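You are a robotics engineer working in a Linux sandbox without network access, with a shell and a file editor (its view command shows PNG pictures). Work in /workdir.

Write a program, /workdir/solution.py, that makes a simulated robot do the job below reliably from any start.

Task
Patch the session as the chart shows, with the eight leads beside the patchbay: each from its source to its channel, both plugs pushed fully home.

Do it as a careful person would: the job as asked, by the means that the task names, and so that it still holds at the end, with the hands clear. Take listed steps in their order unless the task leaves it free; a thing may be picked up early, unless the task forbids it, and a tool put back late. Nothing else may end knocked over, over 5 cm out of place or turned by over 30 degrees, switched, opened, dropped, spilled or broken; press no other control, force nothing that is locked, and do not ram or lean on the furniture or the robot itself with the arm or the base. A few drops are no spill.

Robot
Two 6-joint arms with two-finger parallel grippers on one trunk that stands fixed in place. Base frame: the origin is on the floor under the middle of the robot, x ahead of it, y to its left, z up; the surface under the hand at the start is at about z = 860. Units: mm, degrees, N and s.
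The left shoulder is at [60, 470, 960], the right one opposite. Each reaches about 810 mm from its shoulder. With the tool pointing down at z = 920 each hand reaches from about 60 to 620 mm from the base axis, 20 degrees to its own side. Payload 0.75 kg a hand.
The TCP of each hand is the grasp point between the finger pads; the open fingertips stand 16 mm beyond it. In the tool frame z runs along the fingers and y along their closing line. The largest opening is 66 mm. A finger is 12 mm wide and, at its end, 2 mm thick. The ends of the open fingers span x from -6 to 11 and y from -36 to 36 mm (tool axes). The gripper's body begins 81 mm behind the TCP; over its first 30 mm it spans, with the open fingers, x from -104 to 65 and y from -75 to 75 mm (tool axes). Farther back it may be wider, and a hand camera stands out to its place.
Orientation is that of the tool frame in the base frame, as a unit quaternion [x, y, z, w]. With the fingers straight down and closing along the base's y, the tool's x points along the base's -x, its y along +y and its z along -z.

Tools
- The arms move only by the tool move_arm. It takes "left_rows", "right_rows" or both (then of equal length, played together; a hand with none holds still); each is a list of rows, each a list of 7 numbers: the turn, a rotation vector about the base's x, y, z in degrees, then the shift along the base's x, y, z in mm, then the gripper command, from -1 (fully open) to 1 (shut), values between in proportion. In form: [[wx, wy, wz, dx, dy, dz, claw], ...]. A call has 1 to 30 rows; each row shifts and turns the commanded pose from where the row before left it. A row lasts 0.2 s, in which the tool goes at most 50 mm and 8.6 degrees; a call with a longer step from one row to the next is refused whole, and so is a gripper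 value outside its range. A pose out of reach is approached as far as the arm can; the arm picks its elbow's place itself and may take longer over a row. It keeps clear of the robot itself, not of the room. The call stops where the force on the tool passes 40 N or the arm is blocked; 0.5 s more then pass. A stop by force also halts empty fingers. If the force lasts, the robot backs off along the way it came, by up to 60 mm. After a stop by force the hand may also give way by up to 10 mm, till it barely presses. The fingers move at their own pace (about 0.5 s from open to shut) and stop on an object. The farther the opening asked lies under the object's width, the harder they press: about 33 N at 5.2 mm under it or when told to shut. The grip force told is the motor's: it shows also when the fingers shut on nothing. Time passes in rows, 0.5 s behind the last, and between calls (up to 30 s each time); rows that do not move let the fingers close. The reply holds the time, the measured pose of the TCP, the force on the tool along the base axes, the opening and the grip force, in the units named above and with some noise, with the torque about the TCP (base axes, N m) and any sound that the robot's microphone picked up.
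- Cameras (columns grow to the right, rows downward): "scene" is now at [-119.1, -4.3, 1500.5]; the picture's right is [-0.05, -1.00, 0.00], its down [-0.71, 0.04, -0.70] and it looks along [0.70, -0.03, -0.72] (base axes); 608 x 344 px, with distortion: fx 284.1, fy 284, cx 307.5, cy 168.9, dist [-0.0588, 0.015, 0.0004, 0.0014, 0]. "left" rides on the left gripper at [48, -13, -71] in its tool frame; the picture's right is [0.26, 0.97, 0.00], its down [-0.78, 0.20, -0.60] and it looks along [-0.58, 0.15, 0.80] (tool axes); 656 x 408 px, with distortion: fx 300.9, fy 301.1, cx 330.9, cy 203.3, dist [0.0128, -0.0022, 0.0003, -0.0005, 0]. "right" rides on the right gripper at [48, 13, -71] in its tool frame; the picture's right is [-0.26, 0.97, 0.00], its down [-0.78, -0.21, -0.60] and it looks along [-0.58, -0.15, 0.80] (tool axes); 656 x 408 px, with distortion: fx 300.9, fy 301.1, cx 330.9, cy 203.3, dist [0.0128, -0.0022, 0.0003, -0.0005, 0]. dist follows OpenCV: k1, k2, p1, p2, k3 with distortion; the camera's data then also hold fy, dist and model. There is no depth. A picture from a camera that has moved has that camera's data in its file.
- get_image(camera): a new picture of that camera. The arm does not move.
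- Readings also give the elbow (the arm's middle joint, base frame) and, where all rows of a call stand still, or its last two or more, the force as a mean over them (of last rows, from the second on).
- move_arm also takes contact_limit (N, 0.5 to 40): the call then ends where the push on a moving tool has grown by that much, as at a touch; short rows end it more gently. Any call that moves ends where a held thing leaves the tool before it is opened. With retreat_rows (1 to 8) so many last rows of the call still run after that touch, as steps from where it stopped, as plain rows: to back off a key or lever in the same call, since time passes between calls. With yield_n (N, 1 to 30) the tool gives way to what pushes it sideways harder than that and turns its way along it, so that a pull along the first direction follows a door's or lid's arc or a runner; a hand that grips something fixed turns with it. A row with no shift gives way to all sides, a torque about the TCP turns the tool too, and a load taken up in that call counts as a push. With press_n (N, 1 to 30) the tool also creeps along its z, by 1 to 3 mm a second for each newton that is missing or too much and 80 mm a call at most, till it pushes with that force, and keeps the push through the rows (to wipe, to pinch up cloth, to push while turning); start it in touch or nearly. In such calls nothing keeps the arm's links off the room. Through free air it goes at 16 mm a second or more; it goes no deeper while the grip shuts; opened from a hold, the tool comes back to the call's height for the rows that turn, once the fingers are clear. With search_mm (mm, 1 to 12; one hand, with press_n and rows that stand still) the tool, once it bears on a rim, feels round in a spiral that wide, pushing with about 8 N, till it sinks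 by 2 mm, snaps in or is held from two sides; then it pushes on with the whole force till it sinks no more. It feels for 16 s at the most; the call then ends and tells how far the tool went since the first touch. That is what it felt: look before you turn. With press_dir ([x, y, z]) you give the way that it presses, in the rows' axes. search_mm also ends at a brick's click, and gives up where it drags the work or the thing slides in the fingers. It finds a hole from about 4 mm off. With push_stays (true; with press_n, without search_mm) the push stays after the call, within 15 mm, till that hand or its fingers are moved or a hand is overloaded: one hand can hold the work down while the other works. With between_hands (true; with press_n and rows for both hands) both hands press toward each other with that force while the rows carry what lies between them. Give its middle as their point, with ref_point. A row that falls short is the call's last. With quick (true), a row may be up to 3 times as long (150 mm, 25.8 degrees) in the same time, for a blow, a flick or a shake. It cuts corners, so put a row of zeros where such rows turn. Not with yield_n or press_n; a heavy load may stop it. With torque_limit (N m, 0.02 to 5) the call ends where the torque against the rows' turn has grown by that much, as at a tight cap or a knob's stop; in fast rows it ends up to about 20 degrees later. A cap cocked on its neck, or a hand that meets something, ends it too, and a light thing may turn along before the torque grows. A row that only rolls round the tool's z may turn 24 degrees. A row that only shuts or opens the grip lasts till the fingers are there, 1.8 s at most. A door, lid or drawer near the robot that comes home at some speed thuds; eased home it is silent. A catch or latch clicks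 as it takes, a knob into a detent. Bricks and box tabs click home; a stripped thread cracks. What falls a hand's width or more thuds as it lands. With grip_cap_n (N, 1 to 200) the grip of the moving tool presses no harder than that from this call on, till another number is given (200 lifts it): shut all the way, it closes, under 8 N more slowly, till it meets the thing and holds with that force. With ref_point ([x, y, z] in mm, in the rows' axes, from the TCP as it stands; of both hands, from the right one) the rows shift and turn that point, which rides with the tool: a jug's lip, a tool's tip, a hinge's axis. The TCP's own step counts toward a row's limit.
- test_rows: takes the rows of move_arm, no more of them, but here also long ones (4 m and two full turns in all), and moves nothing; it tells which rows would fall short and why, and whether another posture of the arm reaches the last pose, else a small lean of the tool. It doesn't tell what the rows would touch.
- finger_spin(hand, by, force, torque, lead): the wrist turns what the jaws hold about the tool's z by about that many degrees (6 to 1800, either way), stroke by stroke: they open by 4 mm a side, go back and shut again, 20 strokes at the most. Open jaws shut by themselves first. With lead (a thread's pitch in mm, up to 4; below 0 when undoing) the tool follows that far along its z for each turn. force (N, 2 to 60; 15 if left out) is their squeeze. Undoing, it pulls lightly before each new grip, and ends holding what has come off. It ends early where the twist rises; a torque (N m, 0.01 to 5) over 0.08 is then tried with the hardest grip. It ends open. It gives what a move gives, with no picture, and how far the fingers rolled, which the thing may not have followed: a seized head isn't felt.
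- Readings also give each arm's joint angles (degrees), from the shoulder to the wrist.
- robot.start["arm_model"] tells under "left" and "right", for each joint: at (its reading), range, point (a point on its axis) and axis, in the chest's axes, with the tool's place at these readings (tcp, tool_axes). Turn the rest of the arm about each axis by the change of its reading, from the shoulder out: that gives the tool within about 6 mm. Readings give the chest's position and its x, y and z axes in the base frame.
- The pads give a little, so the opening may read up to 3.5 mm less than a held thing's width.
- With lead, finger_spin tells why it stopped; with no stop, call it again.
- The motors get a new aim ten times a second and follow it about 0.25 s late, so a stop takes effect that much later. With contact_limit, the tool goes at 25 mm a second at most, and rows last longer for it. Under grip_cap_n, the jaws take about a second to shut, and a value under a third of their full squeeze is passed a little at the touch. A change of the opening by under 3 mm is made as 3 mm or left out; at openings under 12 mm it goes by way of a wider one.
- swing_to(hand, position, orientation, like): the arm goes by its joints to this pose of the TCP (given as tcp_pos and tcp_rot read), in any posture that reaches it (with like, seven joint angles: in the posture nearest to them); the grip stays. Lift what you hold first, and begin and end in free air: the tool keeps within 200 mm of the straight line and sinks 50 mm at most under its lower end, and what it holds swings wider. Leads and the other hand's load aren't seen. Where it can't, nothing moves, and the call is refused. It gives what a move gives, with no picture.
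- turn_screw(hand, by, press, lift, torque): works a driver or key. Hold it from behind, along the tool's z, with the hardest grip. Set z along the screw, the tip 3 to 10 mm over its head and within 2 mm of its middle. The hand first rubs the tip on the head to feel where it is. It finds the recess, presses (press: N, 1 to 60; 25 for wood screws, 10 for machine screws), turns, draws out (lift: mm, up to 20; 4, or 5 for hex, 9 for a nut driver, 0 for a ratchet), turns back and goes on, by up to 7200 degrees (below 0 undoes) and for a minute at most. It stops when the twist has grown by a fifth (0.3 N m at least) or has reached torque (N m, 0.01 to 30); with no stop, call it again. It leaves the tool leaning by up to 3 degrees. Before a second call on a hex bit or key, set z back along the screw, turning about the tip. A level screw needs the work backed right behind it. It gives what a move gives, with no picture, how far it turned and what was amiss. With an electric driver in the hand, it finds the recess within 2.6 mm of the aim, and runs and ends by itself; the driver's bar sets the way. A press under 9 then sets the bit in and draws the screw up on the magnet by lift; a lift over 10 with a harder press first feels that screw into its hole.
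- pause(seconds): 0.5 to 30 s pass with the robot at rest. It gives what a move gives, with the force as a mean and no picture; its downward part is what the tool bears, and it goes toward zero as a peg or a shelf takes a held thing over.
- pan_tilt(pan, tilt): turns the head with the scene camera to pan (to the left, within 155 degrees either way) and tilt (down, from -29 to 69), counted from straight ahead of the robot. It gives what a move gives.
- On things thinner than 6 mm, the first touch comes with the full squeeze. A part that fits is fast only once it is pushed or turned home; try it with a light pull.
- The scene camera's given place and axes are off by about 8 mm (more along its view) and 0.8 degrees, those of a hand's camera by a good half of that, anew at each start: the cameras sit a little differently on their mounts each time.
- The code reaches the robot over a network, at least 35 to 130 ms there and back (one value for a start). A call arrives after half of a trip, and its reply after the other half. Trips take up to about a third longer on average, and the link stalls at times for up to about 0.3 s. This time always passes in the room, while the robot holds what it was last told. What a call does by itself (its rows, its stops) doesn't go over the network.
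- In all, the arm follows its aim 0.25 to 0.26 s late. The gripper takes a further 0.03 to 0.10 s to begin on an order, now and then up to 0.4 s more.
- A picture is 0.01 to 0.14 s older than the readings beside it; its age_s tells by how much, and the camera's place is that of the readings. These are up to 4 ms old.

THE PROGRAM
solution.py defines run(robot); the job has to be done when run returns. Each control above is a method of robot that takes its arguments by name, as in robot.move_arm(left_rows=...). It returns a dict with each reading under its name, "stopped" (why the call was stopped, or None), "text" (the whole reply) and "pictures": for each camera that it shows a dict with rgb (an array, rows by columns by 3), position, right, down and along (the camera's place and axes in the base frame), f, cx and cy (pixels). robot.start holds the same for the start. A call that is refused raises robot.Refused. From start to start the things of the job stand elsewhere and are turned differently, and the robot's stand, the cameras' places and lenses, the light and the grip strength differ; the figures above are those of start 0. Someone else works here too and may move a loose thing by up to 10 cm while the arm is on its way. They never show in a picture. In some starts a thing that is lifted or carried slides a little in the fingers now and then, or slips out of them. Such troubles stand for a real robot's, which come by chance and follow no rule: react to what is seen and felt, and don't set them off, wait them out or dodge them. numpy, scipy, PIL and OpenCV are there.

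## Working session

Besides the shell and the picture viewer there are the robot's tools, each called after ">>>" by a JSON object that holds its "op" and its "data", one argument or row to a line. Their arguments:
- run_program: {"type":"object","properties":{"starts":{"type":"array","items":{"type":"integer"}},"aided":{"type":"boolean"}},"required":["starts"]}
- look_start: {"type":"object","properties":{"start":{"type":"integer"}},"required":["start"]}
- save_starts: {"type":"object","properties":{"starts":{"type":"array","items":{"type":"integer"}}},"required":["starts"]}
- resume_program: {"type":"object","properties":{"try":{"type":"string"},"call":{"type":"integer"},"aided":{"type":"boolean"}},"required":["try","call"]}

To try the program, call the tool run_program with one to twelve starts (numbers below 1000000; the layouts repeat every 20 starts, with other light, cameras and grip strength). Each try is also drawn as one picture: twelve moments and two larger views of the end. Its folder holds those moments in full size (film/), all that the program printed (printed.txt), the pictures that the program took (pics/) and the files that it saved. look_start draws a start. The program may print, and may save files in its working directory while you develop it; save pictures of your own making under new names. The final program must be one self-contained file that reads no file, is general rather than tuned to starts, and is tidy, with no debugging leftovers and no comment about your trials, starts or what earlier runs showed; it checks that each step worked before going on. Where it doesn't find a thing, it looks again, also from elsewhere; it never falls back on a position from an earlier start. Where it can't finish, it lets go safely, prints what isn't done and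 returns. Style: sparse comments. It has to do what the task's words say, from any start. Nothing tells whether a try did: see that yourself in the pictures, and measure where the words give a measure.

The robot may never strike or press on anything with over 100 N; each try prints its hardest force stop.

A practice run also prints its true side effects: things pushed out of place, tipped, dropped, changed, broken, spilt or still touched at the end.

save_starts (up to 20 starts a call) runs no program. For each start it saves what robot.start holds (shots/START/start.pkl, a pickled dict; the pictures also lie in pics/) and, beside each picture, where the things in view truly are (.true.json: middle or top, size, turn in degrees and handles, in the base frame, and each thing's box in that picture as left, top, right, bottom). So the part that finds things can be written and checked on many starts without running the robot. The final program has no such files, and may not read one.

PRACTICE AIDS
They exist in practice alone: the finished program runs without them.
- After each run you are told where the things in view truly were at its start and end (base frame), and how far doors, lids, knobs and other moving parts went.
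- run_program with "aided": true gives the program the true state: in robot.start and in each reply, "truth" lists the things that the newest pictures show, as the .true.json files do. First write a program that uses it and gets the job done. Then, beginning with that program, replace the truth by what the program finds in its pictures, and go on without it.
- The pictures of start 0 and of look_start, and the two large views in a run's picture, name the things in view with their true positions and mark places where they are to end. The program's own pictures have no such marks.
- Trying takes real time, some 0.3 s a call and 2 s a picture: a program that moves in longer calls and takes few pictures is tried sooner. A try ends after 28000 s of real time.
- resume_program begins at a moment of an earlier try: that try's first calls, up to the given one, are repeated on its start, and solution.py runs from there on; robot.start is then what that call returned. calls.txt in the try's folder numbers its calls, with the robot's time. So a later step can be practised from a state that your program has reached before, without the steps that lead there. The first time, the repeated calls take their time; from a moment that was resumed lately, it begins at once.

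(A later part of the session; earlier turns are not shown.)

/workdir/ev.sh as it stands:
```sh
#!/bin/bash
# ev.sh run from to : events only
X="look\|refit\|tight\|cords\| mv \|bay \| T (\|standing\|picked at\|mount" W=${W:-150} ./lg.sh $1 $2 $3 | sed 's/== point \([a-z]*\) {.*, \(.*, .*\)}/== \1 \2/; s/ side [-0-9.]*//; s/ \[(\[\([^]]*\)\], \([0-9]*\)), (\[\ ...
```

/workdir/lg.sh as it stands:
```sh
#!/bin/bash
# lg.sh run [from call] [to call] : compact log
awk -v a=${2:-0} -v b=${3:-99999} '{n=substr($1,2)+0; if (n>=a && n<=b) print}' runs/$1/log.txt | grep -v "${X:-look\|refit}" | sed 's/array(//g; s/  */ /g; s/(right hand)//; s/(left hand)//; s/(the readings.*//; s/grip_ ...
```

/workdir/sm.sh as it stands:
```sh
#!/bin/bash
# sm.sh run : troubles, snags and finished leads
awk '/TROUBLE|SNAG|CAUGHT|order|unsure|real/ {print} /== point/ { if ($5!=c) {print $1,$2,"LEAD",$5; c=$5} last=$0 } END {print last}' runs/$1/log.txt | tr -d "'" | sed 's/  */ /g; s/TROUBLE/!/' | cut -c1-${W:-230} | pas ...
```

>>> {"op": "run_program", "data": {
  "starts": [66,63,69,75],
  "aided": true
}}

```text
start 66: the program ran to its end; ended at 401 s after 355 calls; force stops 0; side effects: none; picture: runs/019_start66/film.png
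truly, at the start (base frame, mm): red patch lead middle [429.0, 148.0, 863.0]; red patch plug middle [333.0, 169.0, 866.0], turned 88.0 degrees; red patch plug middle [332.0, 133.0, 866.0], turned 88.0 degrees; blue patch lead middle [417.0, -292.0, 863.0]; blue patch plug middle [309.0, -304.0, 866.0], turned 113.0 degrees; blue patch plug middle [323.0, -337.0, 866.0], turned 113.0 degrees; yellow patch lead middle [462.0, 291.0, 863.0]; yellow patch plug middle [356.0, 312.0, 866.0], turned 89.0 degrees; yellow patch plug middle [355.0, 276.0, 866.0], turned 89.0 degrees; green patch lead middle [572.0, -476.0, 863.0]; green patch plug middle [468.0, -446.0, 866.0], turned 84.0 degrees; green patch plug middle [464.0, -482.0, 866.0], turned 84.0 degrees; orange patch lead middle [457.0, 222.0, 863.0]; orange patch plug middle [351.0, 240.0, 866.0], turned 90.0 degrees; orange patch plug middle [351.0, 204.0, 866.0], turned 90.0 degrees; white patch lead middle [450.0, -414.0, 863.0]
truly, at the end (base frame, mm): red patch lead middle [378.0, 33.0, 957.0]; red patch plug middle [329.0, -27.0, 916.0], turned -83.0 degrees; red patch plug middle [386.0, 51.0, 916.0], turned 0.0 degrees; blue patch lead middle [417.0, -292.0, 863.0]; blue patch plug middle [309.0, -304.0, 866.0], turned 113.0 degrees; blue patch plug middle [323.0, -337.0, 866.0], turned 113.0 degrees; yellow patch lead middle [462.0, 291.0, 863.0]; yellow patch plug middle [356.0, 312.0, 866.0], turned 89.0 degrees; yellow patch plug middle [355.0, 276.0, 866.0], turned 88.0 degrees; green patch lead middle [572.0, -476.0, 863.0]; green patch plug middle [468.0, -446.0, 867.0], turned 84.0 degrees; green patch plug middle [464.0, -482.0, 866.0], turned 84.0 degrees; orange patch lead middle [340.0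, -142.0, 934.0]; orange patch plug middle [392.0, -101.0, 916.0], turned -65.0 degrees; orange patch plug middle [335.0, -179.0, 916.0], turned -156.0 degrees; white patch lead middle [432.0, -182.0, 926.0]
line 713, in settle
    self.go((place, axes), pace=14)
    ~~~~~~~^^^^^^^^^^^^^^^^^^^^^^^^
  File "solution.py", line 668, in go
    self.follow(path, **options)
    ~~~~~~~~~~~^^^^^^^^^^^^^^^^^
  File "solution.py", line 698, in follow
    reply = self.play(rows[first:first + 30], **options)
  File "solution.py", line 762, in play
    reply = self.robot.move_arm(**{self.name + "_rows": rows}, **options)
  File "solution.py", line 1708, in call
    if Dev.clock>Dev.until: raise RuntimeError('out of time')
                            ^^^^^^^^^^^^^^^^^^^^^^^^^^^^^^^^^
RuntimeError: out of time

start 63: the program ran to its end; ended at 401 s after 363 calls; force stops 0; side effects: patch white lead a is still touched; patch white lead is still touched; picture: runs/019_start63/film.png
truly, at the start (base frame, mm): red patch lead middle [512.0, 271.0, 891.0]; red patch plug middle [415.0, 288.0, 866.0], turned 90.0 degrees; red patch plug middle [415.0, 252.0, 866.0], turned 90.0 degrees; blue patch lead middle [507.0, -180.0, 863.0]; blue patch plug middle [401.0, -162.0, 866.0], turned 90.0 degrees; blue patch plug middle [401.0, -198.0, 866.0], turned 90.0 degrees; yellow patch lead middle [501.0, 447.0, 863.0]; yellow patch plug middle [394.0, 462.0, 866.0], turned 92.0 degrees; yellow patch plug middle [395.0, 426.0, 866.0], turned 92.0 degrees; green patch lead middle [507.0, -324.0, 864.0]; green patch plug middle [401.0, -306.0, 866.0], turned 90.0 degrees; green patch plug middle [401.0, -342.0, 866.0], turned 90.0 degrees; orange patch lead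 middle [552.0, 363.0, 863.0]; orange patch plug middle [446.0, 383.0, 866.0], turned 89.0 degrees; orange patch plug middle [445.0, 347.0, 866.0], turned 89.0 degrees; white patch lead middle [507.0, -252.0, 863.0]
truly, at the end (base frame, mm): red patch lead middle [433.0, 116.0, 962.0]; red patch plug middle [377.0, 104.0, 916.0], turned -85.0 degrees; red patch plug middle [441.0, 176.0, 916.0], turned 6.0 degrees; blue patch lead middle [435.0, 173.0, 937.0]; blue patch plug middle [439.0, 139.0, 916.0], turned 128.0 degrees; blue patch plug middle [381.0, 180.0, 916.0], turned 24.0 degrees; yellow patch lead middle [501.0, 447.0, 863.0]; yellow patch plug middle [394.0, 462.0, 866.0], turned 92.0 degrees; yellow patch plug middle [395.0, 426.0, 866.0], turned 92.0 degrees; green patch plug middle [401.0, -308.0, 867.0], turned 89.0 degrees; green patch plug middle [400.0, -340.0, 867.0], turned 91.0 degrees; orange patch lead middle [552.0, 363.0, 863.0]; orange patch plug middle [446.0, 383.0, 866.0], turned 89.0 degrees; orange patch plug middle [445.0, 347.0, 866.0], turned 89.0 degrees; white patch lead middle [389.0, 49.0, 976.0]; white patch plug middle [376.0, 66.0, 950.0], turned -55.0 degrees
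o(at(3.5), pace=10, touching=off[2] < 1)
    ~~~~~~~^^^^^^^^^^^^^^^^^^^^^^^^^^^^^^^^^^^^^^^
  File "solution.py", line 668, in go
    self.follow(path, **options)
    ~~~~~~~~~~~^^^^^^^^^^^^^^^^^
  File "solution.py", line 698, in follow
    reply = self.play(rows[first:first + 30], **options)
  File "solution.py", line 762, in play
    reply = self.robot.move_arm(**{self.name + "_rows": rows}, **options)
  File "solution.py", line 1708, in call
    if Dev.clock>Dev.until: raise RuntimeError('out of time')
                            ^^^^^^^^^^^^^^^^^^^^^^^^^^^^^^^^^
RuntimeError: out of time

start 69: the program ran to its end; ended at 401 s after 343 calls; force stops 0; side effects: patch yellow lead a is still touched; picture: runs/019_start69/film.png
truly, at the start (base frame, mm): red patch lead middle [520.0, 155.0, 893.0]; red patch plug middle [424.0, 160.0, 866.0], turned 94.0 degrees; red patch plug middle [427.0, 124.0, 866.0], turned 94.0 degrees; blue patch lead middle [480.0, -328.0, 863.0]; blue patch plug middle [374.0, -313.0, 866.0], turned 91.0 degrees; blue patch plug middle [375.0, -349.0, 866.0], turned 91.0 degrees; yellow patch lead middle [507.0, 294.0, 863.0]; yellow patch plug middle [401.0, 312.0, 866.0], turned 90.0 degrees; yellow patch plug middle [401.0, 276.0, 866.0], turned 90.0 degrees; green patch lead middle [497.0, -469.0, 863.0]; green patch plug middle [390.0, -456.0, 866.0], turned 93.0 degrees; green patch plug middle [391.0, -492.0, 866.0], turned 93.0 degrees; orange patch lead middle [523.0, 216.0, 863.0]; orange patch plug middle [418.0, 238.0, 866.0], turned 88.0 degrees; orange patch plug middle [416.0, 202.0, 866.0], turned 88.0 degrees; white patch lead middle [507.0, -402.0, 863.0]
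truly, at the end (base frame, mm): red patch lead middle [435.0, 28.0, 944.0]; red patch plug middle [392.0, -32.0, 916.0], turned -34.0 degrees; red patch plug middle [458.0, 39.0, 916.0], turned -6.0 degrees; blue patch lead middle [480.0, -328.0, 863.0]; blue patch plug middle [374.0, -313.0, 866.0], turned 91.0 degrees; blue patch plug middle [375.0, -349.0, 866.0], turned 91.0 degrees; yellow patch lead middle [448.0, 194.0, 978.0]; yellow patch plug middle [463.0, 151.0, 1039.0], turned 111.0 degrees; yellow patch plug middle [380.0, 124.0, 868.0], turned 153.0 degrees; green patch lead middle [497.0, -469.0, 863.0]; green patch plug middle [390.0, -456.0, 866.0], turned 93.0 degrees; green patch plug middle [391.0, -492.0, 866.0], turned 93.0 degrees; orange patch lead middle [404.0, -125.0, 962.0]; orange patch plug middle [445.0, -112.0, 916.0], turned -76.0 degrees; orange patch plug middle [379.0, -183.0, 916.0], turned 110.0 degrees; white patch lead middle [507.0, -402.0, 863.0]
^^^^^^^^^^^^^^^
  File "solution.py", line 677, in ease
    self.follow(path[begin:end + 1], touching=touching and not begin)
    ~~~~~~~~~~~^^^^^^^^^^^^^^^^^^^^^^^^^^^^^^^^^^^^^^^^^^^^^^^^^^^^^^
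  File "solution.py", line 698, in follow
    reply = self.play(rows[first:first + 30], **options)
  File "solution.py", line 762, in play
    reply = self.robot.move_arm(**{self.name + "_rows": rows}, **options)
  File "solution.py", line 1708, in call
    if Dev.clock>Dev.until: raise RuntimeError('out of time')
                            ^^^^^^^^^^^^^^^^^^^^^^^^^^^^^^^^^
RuntimeError: out of time

start 75: the program ran to its end; ended at 401 s after 330 calls; force stops 1, the hardest at 45 N; side effects: patch red lead is still touched; picture: runs/019_start75/film.png
truly, at the start (base frame, mm): red patch lead middle [415.0, 185.0, 892.0]; red patch plug middle [322.0, 216.0, 866.0], turned 84.0 degrees; red patch plug middle [318.0, 181.0, 866.0], turned 84.0 degrees; blue patch lead middle [401.0, -279.0, 863.0]; blue patch plug middle [295.0, -262.0, 866.0], turned 91.0 degrees; blue patch plug middle [295.0, -298.0, 866.0], turned 90.0 degrees; yellow patch lead middle [407.0, 344.0, 863.0]; yellow patch plug middle [301.0, 362.0, 866.0], turned 90.0 degrees; yellow patch plug middle [301.0, 326.0, 866.0], turned 90.0 degrees; green patch lead middle [508.0, -385.0, 863.0]; green patch plug middle [401.0, -404.0, 866.0], turned 110.0 degrees; green patch plug middle [414.0, -438.0, 866.0], turned 110.0 degrees; orange patch lead middle [407.0, 272.0, 863.0]; orange patch plug middle [301.0, 290.0, 866.0], turned 90.0 degrees; orange patch plug middle [301.0, 254.0, 866.0], turned 90.0 degrees; white patch lead middle [390.0, -379.0, 863.0]
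truly, at the end (base frame, mm): red patch lead middle [333.0, 84.0, 943.0]; red patch plug middle [295.0, 18.0, 916.0], turned -7.0 degrees; red patch plug middle [355.0, 93.0, 916.0], turned -9.0 degrees; blue patch lead middle [401.0, -279.0, 863.0]; blue patch plug middle [295.0, -262.0, 866.0], turned 91.0 degrees; blue patch plug middle [295.0, -298.0, 866.0], turned 90.0 degrees; yellow patch lead middle [390.0, 62.0, 927.0]; yellow patch plug middle [355.0, 18.0, 916.0], turned -3.0 degrees; yellow patch plug middle [327.0, 182.0, 881.0], turned 108.0 degrees; green patch lead middle [508.0, -385.0, 863.0]; green patch plug middle [401.0, -404.0, 866.0], turned 110.0 degrees; green patch plug middle [414.0, -438.0, 866.0], turned 110.0 degrees; orange patch lead middle [310.0, -73.0, 948.0]; orange patch plug middle [295.0, -135.0, 916.0], turned -12.0 degrees; orange patch plug middle [355.0, -59.0, 916.0], turned 69.0 degrees; white patch lead middle [390.0, -379.0, 863.0]
e "solution.py", line 1357, in insert
    self.let_go(hand)
    ~~~~~~~~~~~^^^^^^
  File "solution.py", line 1420, in let_go
    hand.grip(24)
    ~~~~~~~~~^^^^
  File "solution.py", line 781, in grip
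    return self.play([np.zeros(6)], **options)
           ~~~~~~~~~^^^^^^^^^^^^^^^^^^^^^^^^^^
  File "solution.py", line 762, in play
    reply = self.robot.move_arm(**{self.name + "_rows": rows}, **options)
  File "solution.py", line 1708, in call
    if Dev.clock>Dev.until: raise RuntimeError('out of time')
                            ^^^^^^^^^^^^^^^^^^^^^^^^^^^^^^^^^
RuntimeError: out of time
```

```bash
cd /workdir; for s in 66 63 69 75; do ./sm.sh 019_start$s; echo; done; ./ev.sh 019_start66 20 400 | grep -v "route\|^\[[0-9]* [0-9]*\] wound" | cut -c1-135
```

```text
[21 34] order (red, orange, white, yellow, purple, green, blue, pink) {1: s1s2s3s4c1c2c3c4c5, -1: s1s2s3s4s5s6s7s8c1c2c3c4c5c6c7c8} [21 34] LEAD start [29 46] LEAD red [147 177] LEAD orange [318 352] LEAD white  self.patch_all(order) [355 400] real 2310.26 [349 389] == point white {s1: re0, c3: re0, c7: or0, s5: or0, s6: wh0}

[21 34] order (blue, red, white, green, orange, pink, purple, yellow) {1: s1s2s3s4s5s6s7c1c2c3c4c5c6c7c8, -1: s5s6s7s8c4c5c6c7c8} [21 34] LEAD start [29 46] LEAD blue [194 213] LEAD red [235 262] ! the fingers missed the plug [296 326] LEAD white  self.patch_all(order) [363 401] real 2175.14 [335 371] == point white {c1: bl0, s2: bl0, s1: re0, c3: re0, s6: wh0}

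[23 40] order (red, orange, yellow, purple, blue, white, green, pink) {1: s1s2s3c1c2c3c4, -1: s2s3s4s5s6s7s8c1c2c3c4c5c6c7c8} [23 40] LEAD start [31 52] LEAD red [125 161] LEAD orange [288 340] LEAD yellow [329 383] ! the plug doesnt enter  self.patch_all(order) [343 401] real 2272.11 [332 384] == point yellow {s1: re0, c3: re0, c7: or0, s5: or0}

[21 35] order (red, orange, yellow, purple, blue, white, green, pink) {1: s1s2s3s4s5s6c1c2c3c4c5c6, -1: s1s2s3s4s5s6s7s8c1c2c3c4c5c6c7c8} [21 35] LEAD start [29 47] LEAD red [91 134] ! a plug is not where it was [156 205] LEAD orange [301 367] LEAD yellow  self.patch_all(order) [330 401] real 2187.96 [301 367] == point yellow {s1: re0, c3: re0, s5: or0, c7: or0}

[21 34] plugs green [([ 100., -407., -43.]), 172, 0, 0.53), ([ 104., -372., -43.]), 174, 0, 0.49)]
[21 34] plugs white [([ -16., -359., -43.]), -178, 0, 0.57), ([ -18., -323., -43.]), 3, 0, 0.44)]
[21 34] plugs pink [([ -29., -495., -43.]), -151, 0, 0.62), ([ -46., -464., -43.]), -151, 0, 0.59)]
[21 34] order (red, orange, white, yellow, purple, green, blue, pink) {1: s1s2s3s4c1c2c3c4c5, -1: s1s2s3s4s5s6s7s8c1c2c3c4c5c6c7c8}
[21 34] == point start
[22 34] grasp 9.2 13.26 30 [90. 10.]
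[24 40] plugs red [([ -7., 215., -43.]), 176, 0, 0.55), ([ -5., 250., -43.]), 176, 0, 0.54)]
[24 40] grasp 7.23 9.67 30 [90. 0.]
[29 46] held [ 3.2 0.3 12.9] angle 89.89 q 0.5 tip [-60.4 214.8 23.8] T -12, 255, -42 89 | -18, 215, 27 90
[29 46] == point red {}
[29 46] pivot 0.21 1 0 [ 25.7 168.4 -33.5] 20.0
[36 57] held [ 2. 0.4 11.5] angle 33.5 q 0.64 tip [ 23.8 178.9 13.6] T -19, 258, -41 82 | 28, 206, 46 31
[44 68] held [ 1.7 0.5 12. ] angle 33.66 q 0.56 tip [ 32.8 134.1 24.8] T 51, 210, -40 82 | 37, 134, 63 1
[44 68] now wound 0.0
[57 78] pushed [ 1.5 -0.2 -2.5] 16 10 True 0 [0. 0.]
[60 81] == point red {s1: re0}
[62 84] plugs red [([ 55., 201., -43.]), 119, 0, 0.57)]
[62 84] grasp 10.63 8.58 30 [108. 18.]
[64 87] plugs red [([ 55., 201., -41.]), 119, -7, 0.57)]
[64 87] grasp 8.99 13.05 30 [108. 25.2]
[70 93] held [ 4.1 0.4 10.1] angle 107.08 q 0.49 tip [ 25.8 259.1 20.9] T 48, 226, 27 81 | 36, 132, 7 1
[70 93] == point red {s1: re0}
[70 93] DROPTEST
[80 104] == point red {s1: re0}
[86 112] plugs red [([-130., 161., -78.]), -178, -63, 0.53)]
[86 112] grasp 6.09 11.38 30 [55. 28.4]
[88 115] plugs red [([-130., 162., -80.]), -179, -63, 0.6)]
[88 115] grasp 6.07 11.46 30 [55. 28.2]
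[95 122] held [1.6 0. 6.6] angle 54.31 q 0.58 tip [-173.4 164.4 -14. ] T -149, 167, 20 26 | 37, 132, 7 0
[95 122] == point red {s1: re0}
[95 122] pivot 2.14 1 0 [-29.7 168.6 -33.7] 20.0
[107 135] held [1.9 0.3 6.8] angle 26.47 q 0.69 tip [-32.6 181.6 13.2] T -26, 203, 46 24 | 37, 132, 7 0
[115 144] held [1.5 0.4 7.6] angle 27.6 q 0.53 tip [-32.8 57.4 23.8] T -27, 57, 62 1 | 37, 132, 7 0
[115 144] now wound 116.7
[125 154] == point red {s1: re0, c3: re18}
[132 160] closed at [ 0.1 -0.2 3.8] gap 6.2
[134 162] pushed [ 0.3 -0.3 13.2] 16 16 False 11.57 [0. 0.]
[136 164] pushed [ 0.1 -0.3 1.7] 23 21 True 0 [0. 0.]
[139 168] == point red {s1: re0, c3: re0}
[140 168] grasp 6.88 15.92 30 [81. 9.]
[142 172] plugs orange [([ 17., 320., -43.]), -179, 0, 0.6), ([ 15., 290., -43.]), 171, 0, 0.57)]
[142 172] grasp 6.95 9.94 30 [81. 9.]
[147 177] held [ 2.1 0.9 14.1] angle 77.2 q 0.58 tip [-26.8 318.1 22. ] T 16, 318, 28 91 | 9, 293, -42 90
[147 177] == point orange {s1: re0, c3: re0}
[147 177] pivot 1.83 1 0 [ 24.5 168.2 -33. ] 20.0
[154 188] held [ 2.1 0.5 10.5] angle 27.13 q 0.63 tip [ 26.2 183.3 14.4] T 32, 205, 48 24 | -29, 241, -41 82
[163 200] held [ 1.9 0.5 10.8] angle 28.03 q 0.47 tip [-29.2 93.6 29.3] T -25, 95, 67 2 | 5, 228, -30 61
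[163 200] now wound 0.0
[175 211] == orange c3: re0, c2: or17
[177 213] plugs orange [([ -3., 217., -24.]), 94, -28, 0.58)]
[177 213] grasp 5.35 11.0 30 [40. 22.9]
[179 216] plugs orange [([ -3., 216., -24.]), 94, -29, 0.62)]
[179 216] grasp 5.32 11.49 30 [40. 22.6]
[185 222] held [5. 0.2 8.1] angle 41.5 q 0.61 tip [ 0.9 252.1 12. ] T -25, 95, 24 1 | 9, 219, 30 62
[185 222] == orange c3: re0, c2: or17
[185 222] pivot 1.45 1 0 [ 0.7 169. -34.2] 20.0
[197 238] held [4.8 0.4 8.9] angle 27.3 q 0.66 tip [ -1. 179.9 9.3] T -25, 96, 24 1 | 5, 202, 43 24
[199 241] tug [-1.6 1.6 -4.1]
[211 252] held [4.8 0.4 9.1] angle 27.58 q 0.52 tip [-27.2 -19. 28.6] T -24, 93, 23 1 | -24, -20, 67 2
[211 252] now wound 130.53
[221 261] == orange c2: or17, c5: or13
[235 276] held [ 3.8 -0.4 11. ] angle 30.21 q 0.53 tip [-31.1 -96.4 21.7] T -36, 95, 21 1 | -35, -95, 57 3
[235 276] now wound 45.76
[253 291] == orange c2: or17, c7: or12
[274 309] held [ 4.2 -0.4 9.3] angle 29.02 q 0.47 tip [ 28.8 -20.7 24.4] T 26, -20, 62 2 | -33, -94, 21 1
[274 309] now wound -122.22
[284 317] == orange c7: or12, s5: or15
[291 323] closed at [ 2.4 -1.9 3.9] gap 6.6
[293 325] pushed [ 4. 0.5 12.9] 16 20 False 11.04 [0. 0.]
[295 327] pushed [ 4. -0.5 1.6] 23 20 True 0 [0. 0.]
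[298 331] == orange c7: or12, s5: or0
[305 338] closed at [1.3 1.1 6.2] gap 6.2
[307 340] pushed [1.4 1.6 5.1] 16 12 True 0 [0. 0.]
[310 344] == orange c7: or0, s5: or0
[311 344] grasp 6.88 15.21 30 [81. 9.]
[313 347] plugs white [([ -18., -357., -43.]), -177, 0, 0.58), ([ -20., -322., -43.]), -178, 0, 0.47)]
[313 347] grasp 6.88 15.17 30 [81. 9.]
[318 352] held [ 5.3 -0.2 11. ] angle 80.92 q 0.58 tip [ -62.2 -361.1 29.8] []
[318 352] == white c7: or0, s5: or0
[318 352] pivot 1.69 1 0 [ 25.9 -168.4 -33.5] 20.0
[326 364] held [ 3.7 -0.3 10.4] angle 25.25 q 0.55 tip [ 25.6 -187.5 11.8] []
[335 376] held [ 3.6 -0.5 10.7] angle 26.03 q 0.46 tip [ 32. -59.6 25.8] []
[335 376] now wound 0.0
[344 383] pushed [1. 0.8 8.6] 16 24 False 9.75 [0. 0.]
[346 385] pushed [ 0.7 0.5 -1.6] 23 23 True 0 [0. 0.]
[349 389] == white s5: or0, s6: wh0
[351 391] plugs white [([ 26., -222., -23.]), -101, -29, 0.47)]
[351 391] grasp 4.58 16.01 30 [40. 20.6]
[353 395] plugs white [([ 26., -222., -23.]), -103, -29, 0.55)]
[353 395] grasp 4.58 16.3 30 [40. 20.6]
[355 400] Traceback (most recent call last):
[355 400] real 2310.26
```

```bash
cd /workdir && ./ev.sh 019_start66 0 21 | cut -c1-150; echo; W=150 ./lg.sh 019_start63 194 245 | grep -v "route\|tight" | cut -c1-150 | tail -32; echo;  X="refit\|tight" W=150 ./lg.sh 019_start69 297 343 | grep -v "route" | cut -c1-150
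```

```text
[10 14] plugs red [([ -8., 209., -43.]), 176, 0, 0.48), ([ -7., 245., -43.]), 176, 0, 0.46)]
[10 14] plugs yellow [([ 18., 386., -43.]), 179, 0, 0.49), ([ 17., 351., -43.]), 178, 0, 0.48)]
[10 14] plugs orange [([ 12., 280., -43.]), 179, 0, 0.46), ([ 12., 316., -43.]), 179, 0, 0.45)]
[12 19] plugs yellow [([ 29., 388., -43.]), 176, 0, 0.55), ([ 28., 351., -43.]), 176, 0, 0.51)]
[12 19] plugs orange [([ 22., 314., -43.]), 177, 0, 0.57), ([ 21., 278., -43.]), 176, 0, 0.52)]
[12 19] plugs purple [([114., 459., -43.]), -158, 0, 0.53), ([128., 425., -43.]), -157, 0, 0.49)]
[19 30] plugs green [([ 106., -370., -43.]), 171, 0, 0.49)]
[19 30] plugs white [([ -17., -320., -43.]), -177, 0, 0.6), ([ -16., -356., -43.]), -177, 0, 0.57)]
[19 30] plugs pink [([ -29., -494., -43.]), -151, 0, 0.62), ([ -46., -462., -43.]), -151, 0, 0.59)]
[21 34] plugs green [([ 100., -407., -43.]), 172, 0, 0.53), ([ 104., -372., -43.]), 174, 0, 0.49)]
[21 34] plugs white [([ -16., -359., -43.]), -178, 0, 0.57), ([ -18., -323., -43.]), 3, 0, 0.44)]
[21 34] plugs pink [([ -29., -495., -43.]), -151, 0, 0.62), ([ -46., -464., -43.]), -151, 0, 0.59)]
[21 34] order (red, orange, white, yellow, purple, green, blue, pink) {1: s1s2s3s4c1c2c3c4c5, -1: s1s2s3s4s5s6s7s8c1c2c3c4c5c6c7c8}
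[21 34] == point start
 File "solution.py", line 1777, in dev_run
 try: f(dev_job(robot,resume))
 ~^^^^^^^^^^^^^^^^^^^^^^^
 File "solution.py", line 1792, in exp
 job.work()
 ~~~~~~~~^^
 File "solution.py", line 1668, in work
 self.patch_all(order)
 ~~~~~~~~~~~~~~^^^^^^^
 File "solution.py", line 1676, in patch_all
 self.patch(colour)
 ~~~~~~~~~~^^^^^^^^
 File "solution.py", line 1639, in patch
 self.advance(colour)
 ~~~~~~~~~~~~^^^^^^^^
 File "solution.py", line 1598, in advance
 return self.pick(self.use(hand), colour, plug, grasp)
 ~~~~~~~~~^^^^^^^^^^^^^^^^^^^^^^^^^^^^^^^^^^^^^
 File "solution.py", line 1166, in pick
 hand.settle(place - UP, axes, matter=(1, 1, 0))
 ~~~~~~~~~~~^^^^^^^^^^^^^^^^^^^^^^^^^^^^^^^^^^^^
 File "solution.py", line 713, in settle
 self.go((place, axes), pace=14)
 ~~~~~~~^^^^^^^^^^^^^^^^^^^^^^^^
 File "solution.py", line 668, in go
 self.follow(path, **options)
 ~~~~~~~~~~~^^^^^^^^^^^^^^^^^
 File "solution.py", line 698, in follow
 reply = self.play(rows[first:first + 30], **options)
 File "solution.py", line 762, in play
 reply = self.robot.move_arm(**{self.name + "_rows": rows}, **options)
 File "solution.py", line 1708, in call
 if Dev.clock>Dev.until: raise RuntimeError(out of time)
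 ^^^^^^^^^^^^^^^^^^^^^^^^^^^^^^^^^
RuntimeError: out of time


[224 247] mv l 1 [435.1 177.8 940.6] F [ 6.4 -6.1 -2.6] gap 11.7 33.5 
[225 248] mv l 1 [436.7 180. 942.5] F [ 7.4 -6.1 -0.1] gap 23.6 0.0 
[226 250] mv l 6 [ 375.3 197. 1058.1] F [ 0.4 -0.5 -4.7] gap 23.8 0.1 
[226 250] == point red {c1: bl0, s2: bl0, s1: re0}
[227 252] mv l 10 [ 423.4 260.1 1018.3] F [-12.4 6.6 -5.7] gap 66.1 0.1 
[228 252] plugs red [([ 41., 238., -25.]), 89, -27, 0.64)]
[228 252] grasp 3.66 11.04 30 [28. 35.2]
[229 255] mv l 8 [455.1 243.9 939.6] F [ 1.6 -1.3 4. ] gap 66.1 0.1 
[230 255] plugs red [([ 42., 238., -26.]), 89, -26, 0.66)]
[230 255] grasp 4.94 19.11 30 [55. 9.4]
[231 257] mv l 6 [458.8 282.4 950.7] F [1.2 0.1 3.5] gap 66.1 0.1 
[232 257] plugs red [([ 41., 237., -26.]), 89, -26, 0.68)]
[232 257] grasp 4.59 9.19 30 [28. 36.2]
[233 260] mv l 8 [459.6 256.8 912.8] F [ 9.5 -10.7 9.1] gap 30.1 0.1 
[234 261] mv l 2 [461.8 254.9 907.8] F [ 9. -13.8 31.8] gap 30.1 0.1 
[235 262] mv l 1 [461.6 254.9 907.6] F [ 6.1 -13.7 31.7] gap 6.3 33.4 
[235 262] picked at [ 8.8 -5.7 31.6]
[235 262] TROUBLE the fingers missed the plug
[236 263] mv l 1 {cap: 200} [461.9 254.6 907.1] F [ 10.7 -16.7 31.5] gap 26.3 0.0 
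[237 264] mv l 3 [456.3 262.7 969. ] F [-1.3 -0.1 -5.3] gap 26.3 0.0 
[238 264] bay [394.6 38.7 910. ] -2.0 0.75 0.76
[238 264] == point red {c1: bl0, s2: bl0, s1: re0}
[239 266] mv l 6 [ 426.4 309.9 1023.5] F [11.4 -6.9 2.7] gap 66.1 0.0 
[240 266] plugs red [([ 46., 238., -27.]), 90, -25, 0.63)]
[240 266] grasp 4.73 14.41 30 [55. 10.]
[241 269] mv l 7 [459.2 280.9 949.9] F [0.6 0.2 3.9] gap 66.1 0.1 
[242 269] plugs red [([ 45., 239., -25.]), 89, -27, 0.67)]
[242 269] grasp 4.7 16.78 30 [55. 8.3]
[243 271] mv l 5 [462.3 276.3 906.5] F [ 1.2 -0.5 3.1] gap 30.1 0.0 
[244 272] mv l 2 [462.2 275.8 892.9] F [ 2. -0.3 4.2] gap 30.1 0.0 
[245 273] mv l 1 [462.1 275.7 892.4] F [ 2.3 -0.4 5.7] gap 11.9 33.0 
[245 273] picked at [ 5. -0. 8.1]

[297 352] mv l 3 [ 454.1 157.5 1061.1] F [ 0. 0.2 -5.8] gap 11.8 32.8 
[298 354] mv l 3 [ 445.3 205. 1142.1] F [-1.9 1. -5.8] gap 11.8 33.2 
[299 356] mv l 6 [ 440.5 216.3 1171.2] F [13. -9.9 9.4] gap 11.8 33.1 
[300 358] mv l 9 [ 434.4 202.7 1176. ] F [10.9 -8.7 9. ] gap 11.8 33.0 
[301 360] mv l 7 [ 430.2 181.1 1145.4] F [ 5.1 -3.8 6.1] gap 11.8 32.6 
[302 361] mv l 1 [ 427.8 168.1 1122.5] F [ 3. -0.6 4.2] gap 11.8 32.7 
[303 362] mv l 3 [ 431.8 77.2 1089.3] F [-7.9 9.6 -5.3] gap 11.8 32.7 
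[304 364] mv l 3 [ 435.7 -10.9 1063.6] F [-10.1 13. -5.1] gap 11.8 33.1 
[305 365] mv l 3 [ 439.6 -43.2 1004. ] F [ 1. -1.2 3.7] gap 11.8 33.1 
[306 365] look l [24.8 60. 89. ] marks (13, 9) reach 13.0 moved [0.4 0.6 1.1]
[306 365] held [ 2.4 0.6 13.7] angle 39.73 side 0.64 q 0.49 tip [29.3 56.9 26.8] [([42, 63, 66], 2), ([29, 235, -29], 63)]
[306 365] now wound 0.0
[307 366] mv l 2 [443.6 -39. 981. ] F [ 9.5 -14.7 0. ] gap 11.8 33.1 
[308 366] look l [29.3 64.7 66.3] marks (15, 12) reach 8.0 moved [-0. -0. -0.3]
[308 366] T (S, 3) tip [4.3 3.7 3.9] lean [0.1 0.8] ([455.0, -32.0, 951.0], 3)
[308 366] cords [(0.9, -180, 3.0), (0.28, 0, 2.5)]
[309 370] mv l 12 [436.7 -41.3 987.5] F [-10.1 13.3 -3.8] gap 11.8 33.0 
[310 370] look l [22.8 61.6 72.8] marks (17, 10) reach 5.0 moved [0.1 0.1 0.3]
[310 370] T (S, 3) tip [-1.9 -0.1 10.5] lean [0.5 0.2] ([448.0, -35.0, 958.0], 4)
[310 370] cords [(0.0, 170, 8.5)]
[311 371] mv l 1 [439.1 -42.7 982.7] F [ 1.3 -1.6 4.6] gap 11.8 33.0 
[312 371] look l [25.5 60.8 67.7] marks (17, 10) reach 5.0 moved [ 0. -0. -0.1]
[312 371] T (S, 3) tip [-1. 0.8 5.1] lean [-2.1 2.7] ([451.0, -36.0, 953.0], 4)
[313 373] mv l 3 [436.2 -40.4 973.8] F [ 5.8 -8.5 4.4] gap 11.8 33.3 
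[314 373] look l [23. 63.1 58.8] marks (13, 15) reach 8.0 moved [-0.3 0. 0.5]
[314 373] T (S, 3) tip [ 0.7 -1.8 -3.2] lean [ 2. -2.2] ([449.0, -35.0, 944.0], 7)
[315 374] mv l 1 [438.4 -39.6 979. ] F [-8.7 14. -1.8] gap 11.8 32.8 
[316 374] look l [25. 63.9 64.3] marks (12, 16) reach 8.0 moved [ 0.2 0.2 -0. ]
[316 374] T (S, 3) tip [-1.4 3.7 1.7] lean [-2.3 2.5] ([451.0, -33.0, 949.0], 4)
[317 375] mv l 1 [437.5 -42.2 978.8] F [ 8.9 -14.6 -0.7] gap 11.8 33.2 
[318 375] look l [24.5 61.2 63.4] marks (15, 13) reach 7.0 moved [-0.1 0.1 0.3]
[318 375] T (S, 3) tip [-0.3 -2.1 1.2] lean [-0.7 -0.3] ([450.0, -37.0, 949.0], 7)
[319 376] mv l 1 [436.7 -41.3 981.7] F [ 9.9 -14.1 -0.5] gap 11.8 33.3 
[320 376] look l [23.9 62.1 66.7] marks (15, 12) reach 5.0 moved [-0. -0.1 -0.1]
[320 376] T (S, 3) tip [ 1.4 -2.1 4.6] lean [ 1.7 -1.3] ([450.0, -36.0, 952.0], 8)
[321 378] mv l 1 [435.1 -39.9 983.5] F [-9.1 13.1 -2.5] gap 11.8 33.2 
[322 378] look l [21.3 63. 68.5] marks (14, 13) reach 6.0 moved [ 0.2 -0. 0. ]
[322 378] T (S, 3) tip [-2.3 0.5 6.1] lean [0.6 0.2] ([447.0, -34.0, 954.0], 6)
[323 379] mv l 1 [438.7 -39.4 980.2] F [-10.5 12.4 -1.4] gap 11.8 33.2 
[324 379] look l [25.2 63.9 65.3] marks (11, 16) reach 5.0 moved [-0.1 -0. -0.1]
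[324 379] T (S, 3) tip [1.3 1.4 2.9] lean [0.3 0.3] ([451.0, -33.0, 950.0], 5)
[325 380] mv l 1 [435.7 -42.3 980.8] F [-7.9 11.7 -3.2] gap 11.8 33.1 
[326 380] look l [21.9 60.9 65.7] marks (13, 15) reach 5.0 moved [0.2 0.1 0.3]
[326 380] T (S, 3) tip [-2.3 -1.5 3.3] lean [0.1 0.4] ([447.0, -36.0, 951.0], 5)
[327 381] mv l 1 [438.4 -41.4 982. ] F [ 7.8 -12.2 1.8] gap 11.8 32.6 
[328 381] look l [25.5 62.3 66.8] marks (12, 15) reach 5.0 moved [ 0.1 -0.1 -0.2]
[328 381] T (S, 3) tip [ 1.8 -0.4 4.4] lean [0.5 0.1] ([451.0, -35.0, 952.0], 6)
[329 383] mv l 1 [436.4 -40.4 977.7] F [ 10.6 -13. -0.6] gap 11.8 33.6 
[329 383] TROUBLE the plug doesnt enter
[330 383] mv l 1 {cap: 200} [435.9 -40.3 977.2] F [ 9. -14.5 -0.9] gap 11.8 33.0 
[331 384] mv l 2 [ 437.2 -41. 1004.6] F [ 1.4 1.3 -6.3] gap 11.8 33.1 
[332 384] bay [403.6 -95.2 910. ] -4.0 0.78 0.78
[332 384] == point yellow {s1: re0, c3: re0, c7: or0, s5: or0}
[332 384] pivot 1.71 1 0 [ 24.6 169. -34.2] 20.0
[333 387] mv l 5 [ 445.1 -6.2 1031. ] F [-0.1 1.9 -5.7] gap 11.8 32.7 
[334 388] mv l 5 [ 447.9 34. 1032.5] F [-10.2 12.5 -5.8] gap 11.8 32.5 
[335 390] mv l 5 [ 452.7 76.7 1027.1] F [-12.8 13.8 -7. ] gap 11.8 32.7 
[336 392] mv l 5 [ 457.4 117.4 1024.7] F [-15.1 14.4 -6.9] gap 11.8 32.5 
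[337 394] mv l 4 [458.7 125.8 957.6] F [ 6.8 -5.7 3.3] gap 11.8 33.3 
[338 394] mv l 2 [457.5 122.3 932.3] F [ 1.9 -1.5 3.4] gap 11.8 32.5 
[339 397] mv l 9 {cap: 10} [454.9 99. 931.9] F [-12.7 16.1 -3.7] gap 12.3 11.2 
[340 398] mv l 3 {cap: 200} [455.5 105.4 936.4] F [ 14.2 -14.3 1.5] gap 11.8 32.7 
[341 399] mv l 2 [458.1 110. 979.8] F [-2.9 1.9 -6.3] gap 11.8 33.1 
[342 399] held [ 1.8 0.5 14.2] angle 28.73 side 1.1 q 0.63 tip [ 25.4 185.5 13.5] [([38, 210, 50], 26), ([-27, 205, -40], 90)]
[343 401] Traceback (most recent call last):
[343 401] real 2272.11
```

```bash
cd /workdir && ./ev.sh 019_start75 50 330 | grep -v "route\|^\[[0-9]* [0-9]*\] wound\|grasp" | cut -c1-135; grep -h "stopped" runs/019_start75/log.txt | cut -c1-200
```

```text
[53 77] pushed [ 0.8 -1.2 -1.7] 16 12 True 0 [0. 0.]
[56 81] == point red {s1: re0}
[58 84] plugs red [([ 40., 216., -22.]), 90, -32, 0.53)]
[60 87] plugs red [([ 40., 218., -22.]), 91, -31, 0.6)]
[67 94] held [ 5.4 0.4 13.4] angle 29.08 q 0.63 tip [ 41.7 245. 1. ] T 42, 216, 21 57 | 31, 136, 7 1
[67 94] == point red {s1: re0}
[67 94] DROPTEST
[79 108] == point red {s1: re0}
[89 129] plugs red [([-151., 156., -59.]), 147, -20, 0.45)]
[91 134] TROUBLE a plug is not where it was
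[93 135] == point red {s1: re0}
[99 143] plugs red [([-152., 154., -56.]), 140, -23, 0.54)]
[101 146] plugs red [([-151., 160., -56.]), 147, -17, 0.55)]
[103 150] plugs red [([-149., 160., -58.]), 142, -20, 0.55)]
[109 156] held [ 5.5 0.5 13. ] angle 55.33 q 0.57 tip [-177.8 180.8 11.6] [([-148, 160, 23], 70)]
[109 156] == point red {s1: re0}
[109 156] pivot 2.09 1 0 [-30.2 168.5 -33.7] 20.0
[124 173] held [ 3.1 0.7 14.4] angle 26.07 q 0.65 tip [-31.8 187.2 9.9] [([-29, 205, 44], 24)]
[134 182] held [ 3.1 0.6 14.6] angle 26.1 q 0.56 tip [-30.3 56.8 24.3] T -28, 59, 62 2 | 33, 134, 6 0
[134 182] now wound 82.8
[143 190] pushed [ 1.4 -0.2 4.5] 16 14 False 6.12 [0. 0.]
[145 192] pushed [ 1.5 -0.2 -3.4] 23 20 True 0 [0. 0.]
[148 196] == point red {s1: re0, c3: re0}
[151 199] plugs orange [([-11., 330., -43.]), -180, 0, 0.58), ([-14., 297., -43.]), -177, 0, 0.57)]
[156 205] held [ 3.9 0.7 13. ] angle 82.92 q 0.53 tip [-53.9 331.7 27.8] T -17, 331, 28 93 | -25, 292, -44 90
[156 205] == point orange {s1: re0, c3: re0}
[156 205] pivot 2.85 1 0 [-30.5 168.4 -33.5] 20.0
[164 216] held [ 2.1 0.6 12.5] angle 27.32 q 0.63 tip [-29.3 186.5 12. ] T -28, 206, 45 25 | -59, 230, -42 82
[173 230] held [ 2. 0.7 12.9] angle 28.61 q 0.49 tip [29.3 55.4 26.2] T 32, 58, 64 2 | 9, 214, -28 56
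[173 230] now wound 0.0
[183 239] == orange c3: re0, s3: or14
[185 241] plugs orange [([ 3., 198., -23.]), 123, -30, 0.47)]
[187 244] plugs orange [([ 4., 197., -21.]), 124, -33, 0.51)]
[192 250] held [5.4 0.3 8.4] angle 64.64 q 0.45 tip [-19.1 237.5 1.2] T 33, 59, 22 1 | 0, 214, 21 56
[192 250] == orange c3: re0, s3: or14
[192 250] pivot 1.6 1 0 [ 0.6 168.4 -33.5] 20.0
[203 266] held [5. 0.6 8.8] angle 26.21 q 0.6 tip [ -0. 186.4 10.9] T 33, 59, 22 1 | 2, 204, 45 24
[207 270] tug [ 1.9 -4.7 2.7]
[208 272] tug [ 2.4 -3. 4.2]
[218 280] held [5.2 0.5 8.6] angle 26.42 q 0.45 tip [ 29.7 -19.3 24.1] T 34, 58, 22 1 | 33, -17, 62 2
[218 280] now wound 131.69
[228 289] == orange s3: or14, s5: or18
[250 312] held [ 7.9 -0.4 9.4] angle 31.26 q 0.49 tip [-30.2 -99.3 23.5] T -27, -99, 62 1 | 35, -15, 29 1
[250 312] now wound -4.5
[260 322] == orange s5: or18, c7: or13
[267 328] closed at [-0. -0.9 2.6] gap 6.2
[269 330] pushed [-0.3 0. 12.5] 16 20 False 12.4 [0. 0.]
[271 332] pushed [-0.7 -0.5 0.8] 23 21 True 0 [0. 0.]
[274 336] == orange s5: or18, c7: or0
[281 344] closed at [-0.3 0.8 2.7] gap 6.4
[283 346] pushed [-0.2 0.2 3.4] 16 10 False 2.54 [0. 0.]
[285 348] pushed [0. 0.5 0.1] 23 25 False 1.51 [0. 0.]
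[287 350] pushed [ 0.1 0.5 -0.6] 30 32 False 1.61 [0. 0.]
[289 352] pushed [ 0.1 0.5 -0.5] 50 43 False 0.78 [0. 0.]
[292 355] == orange s5: or0, c7: or0
[296 361] plugs yellow [([-12., 402., -43.]), 180, 0, 0.57), ([-11., 368., -43.]), 179, 0, 0.54)]
[301 367] held [ 5.2 0.6 11.8] angle 80.37 q 0.58 tip [-54. 403. 27.2] T -15, 402, 28 90 | -23, 364, -43 90
[301 367] == yellow s5: or0, c7: or0
[301 367] pivot 3.54 1 0 [-30.2 168.4 -33.5] 20.0
[310 379] held [ 3.3 0.5 11.7] angle 27.29 q 0.64 tip [-32.4 186.8 11.9] T -30, 205, 45 25 | -62, 344, -42 82
[319 392] held [ 3. 0.3 12.3] angle 27.61 q 0.5 tip [30.8 55.9 26. ] T 34, 57, 63 2 | 5, 222, -29 58
[319 392] now wound 0.0
[328 399] pushed [ 1.5 -0.9 -1.8] 16 11 True 0 [0. 0.]
[330 401] Traceback (most recent call last):
[330 401] real 2187.96
[288 352] mv r 5  [352.8 -53.2 964.8] F [ 0.3 -0.3  0.7] gap 6.4 33.1 stopped in row 2 (right hand): the force on the tool passed its limit at 45 N (the readings are from after the stop); the commande
```

```bash
cd /workdir && ls && wc -l src/*.py && cat mk.py e.py e2.py
```

```text
bays.pkl
col.pkl
crop.py
d_tail.py
dev.py
e.py
e2.py
ed1.py
ed2.py
ev.sh
geo.py
ins.pkl
kin.py
lg.sh
mg.py
mk.py
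mock.py
mock2.py
mock3.py
mont.py
pics
reg.pkl
runs
sh.py
shots
sm.sh
solution.py
src
src_014
src_016
src_017
src_018
src_019
src_old
start0
sub.py
t1.py
t10.py
t11.py
t12.py
t13.py
t14.py
t15.py
t16.py
t17.py
t18.py
t19.py
t2.py
t20.py
t21.py
t22.py
t23.py
t24.py
t25.py
t26.py
t27.py
t28.py
t29.py
t3.py
t30.py
t31.py
t32.py
t33.py
t34.py
t35.py
t36.py
t37.py
t38.py
t39.py
t4.py
t40.py
t41.py
t42.py
t43.py
t44.py
t45.py
t46.py
t47.py
t48.py
t49.py
t5.py
t50.py
t51.py
t6.py
t7.py
t8.py
t9.py
tr.py
v
vw.sh
xlib.py
   92 src/p0_head.py
  124 src/p1_bay.py
   58 src/p2_kin.py
  257 src/p3_see.py
  293 src/p4_hand.py
  123 src/p5_job.py
  746 src/p6_job.py
 1693 total
import sys, glob
# mk.py [tail files]: with tails a development build, without the clean one
src=''.join(open(f).read() for f in sorted(glob.glob('/workdir/src/p*.py')))
if len(sys.argv)>1: src+=''.join('\n'+open(f).read() for f in ['/workdir/d_tail.py']+sys.argv[1:] if f!='dev')
else: src=''.join(l for l in src.splitlines(True) if '#DEV' not in l)
open('/workdir/solution.py','w').write(src); compile(src,'solution.py','exec')
def exp(job):
    Dev.most=12; Dev.until=1400
    job.work()
    for hand in job.hands.values(): job.rest(hand)
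    job.scene(); print([c for c in CHART if not job.done(c)], Dev.troubles)
def run(robot): dev_run(robot,exp)
_place=Job.place; tested=[]
def place(job,hand,colour):
    if hand.anchor is not None and not tested:
        tested.append(colour); dlog('DROPTEST')
        y=hand.anchor[1]+hand.side*25
        hand.ease(*[hand.within_reach(np.array(p),upright(180,0)) for p in ((-90,hand.side*200,50),(-150,y,30),(-155,y,-10))])
        hand.grip(30); hand.held=None; job.disturb(colour,more=[np.array([0,hand.side*230,0])]); hand.rise(120); return
    return _place(job,hand,colour)
Job.place=place
def exp(job):
    Dev.most=8; Dev.until=400
    job.work()
def run(robot): dev_run(robot,exp)
```

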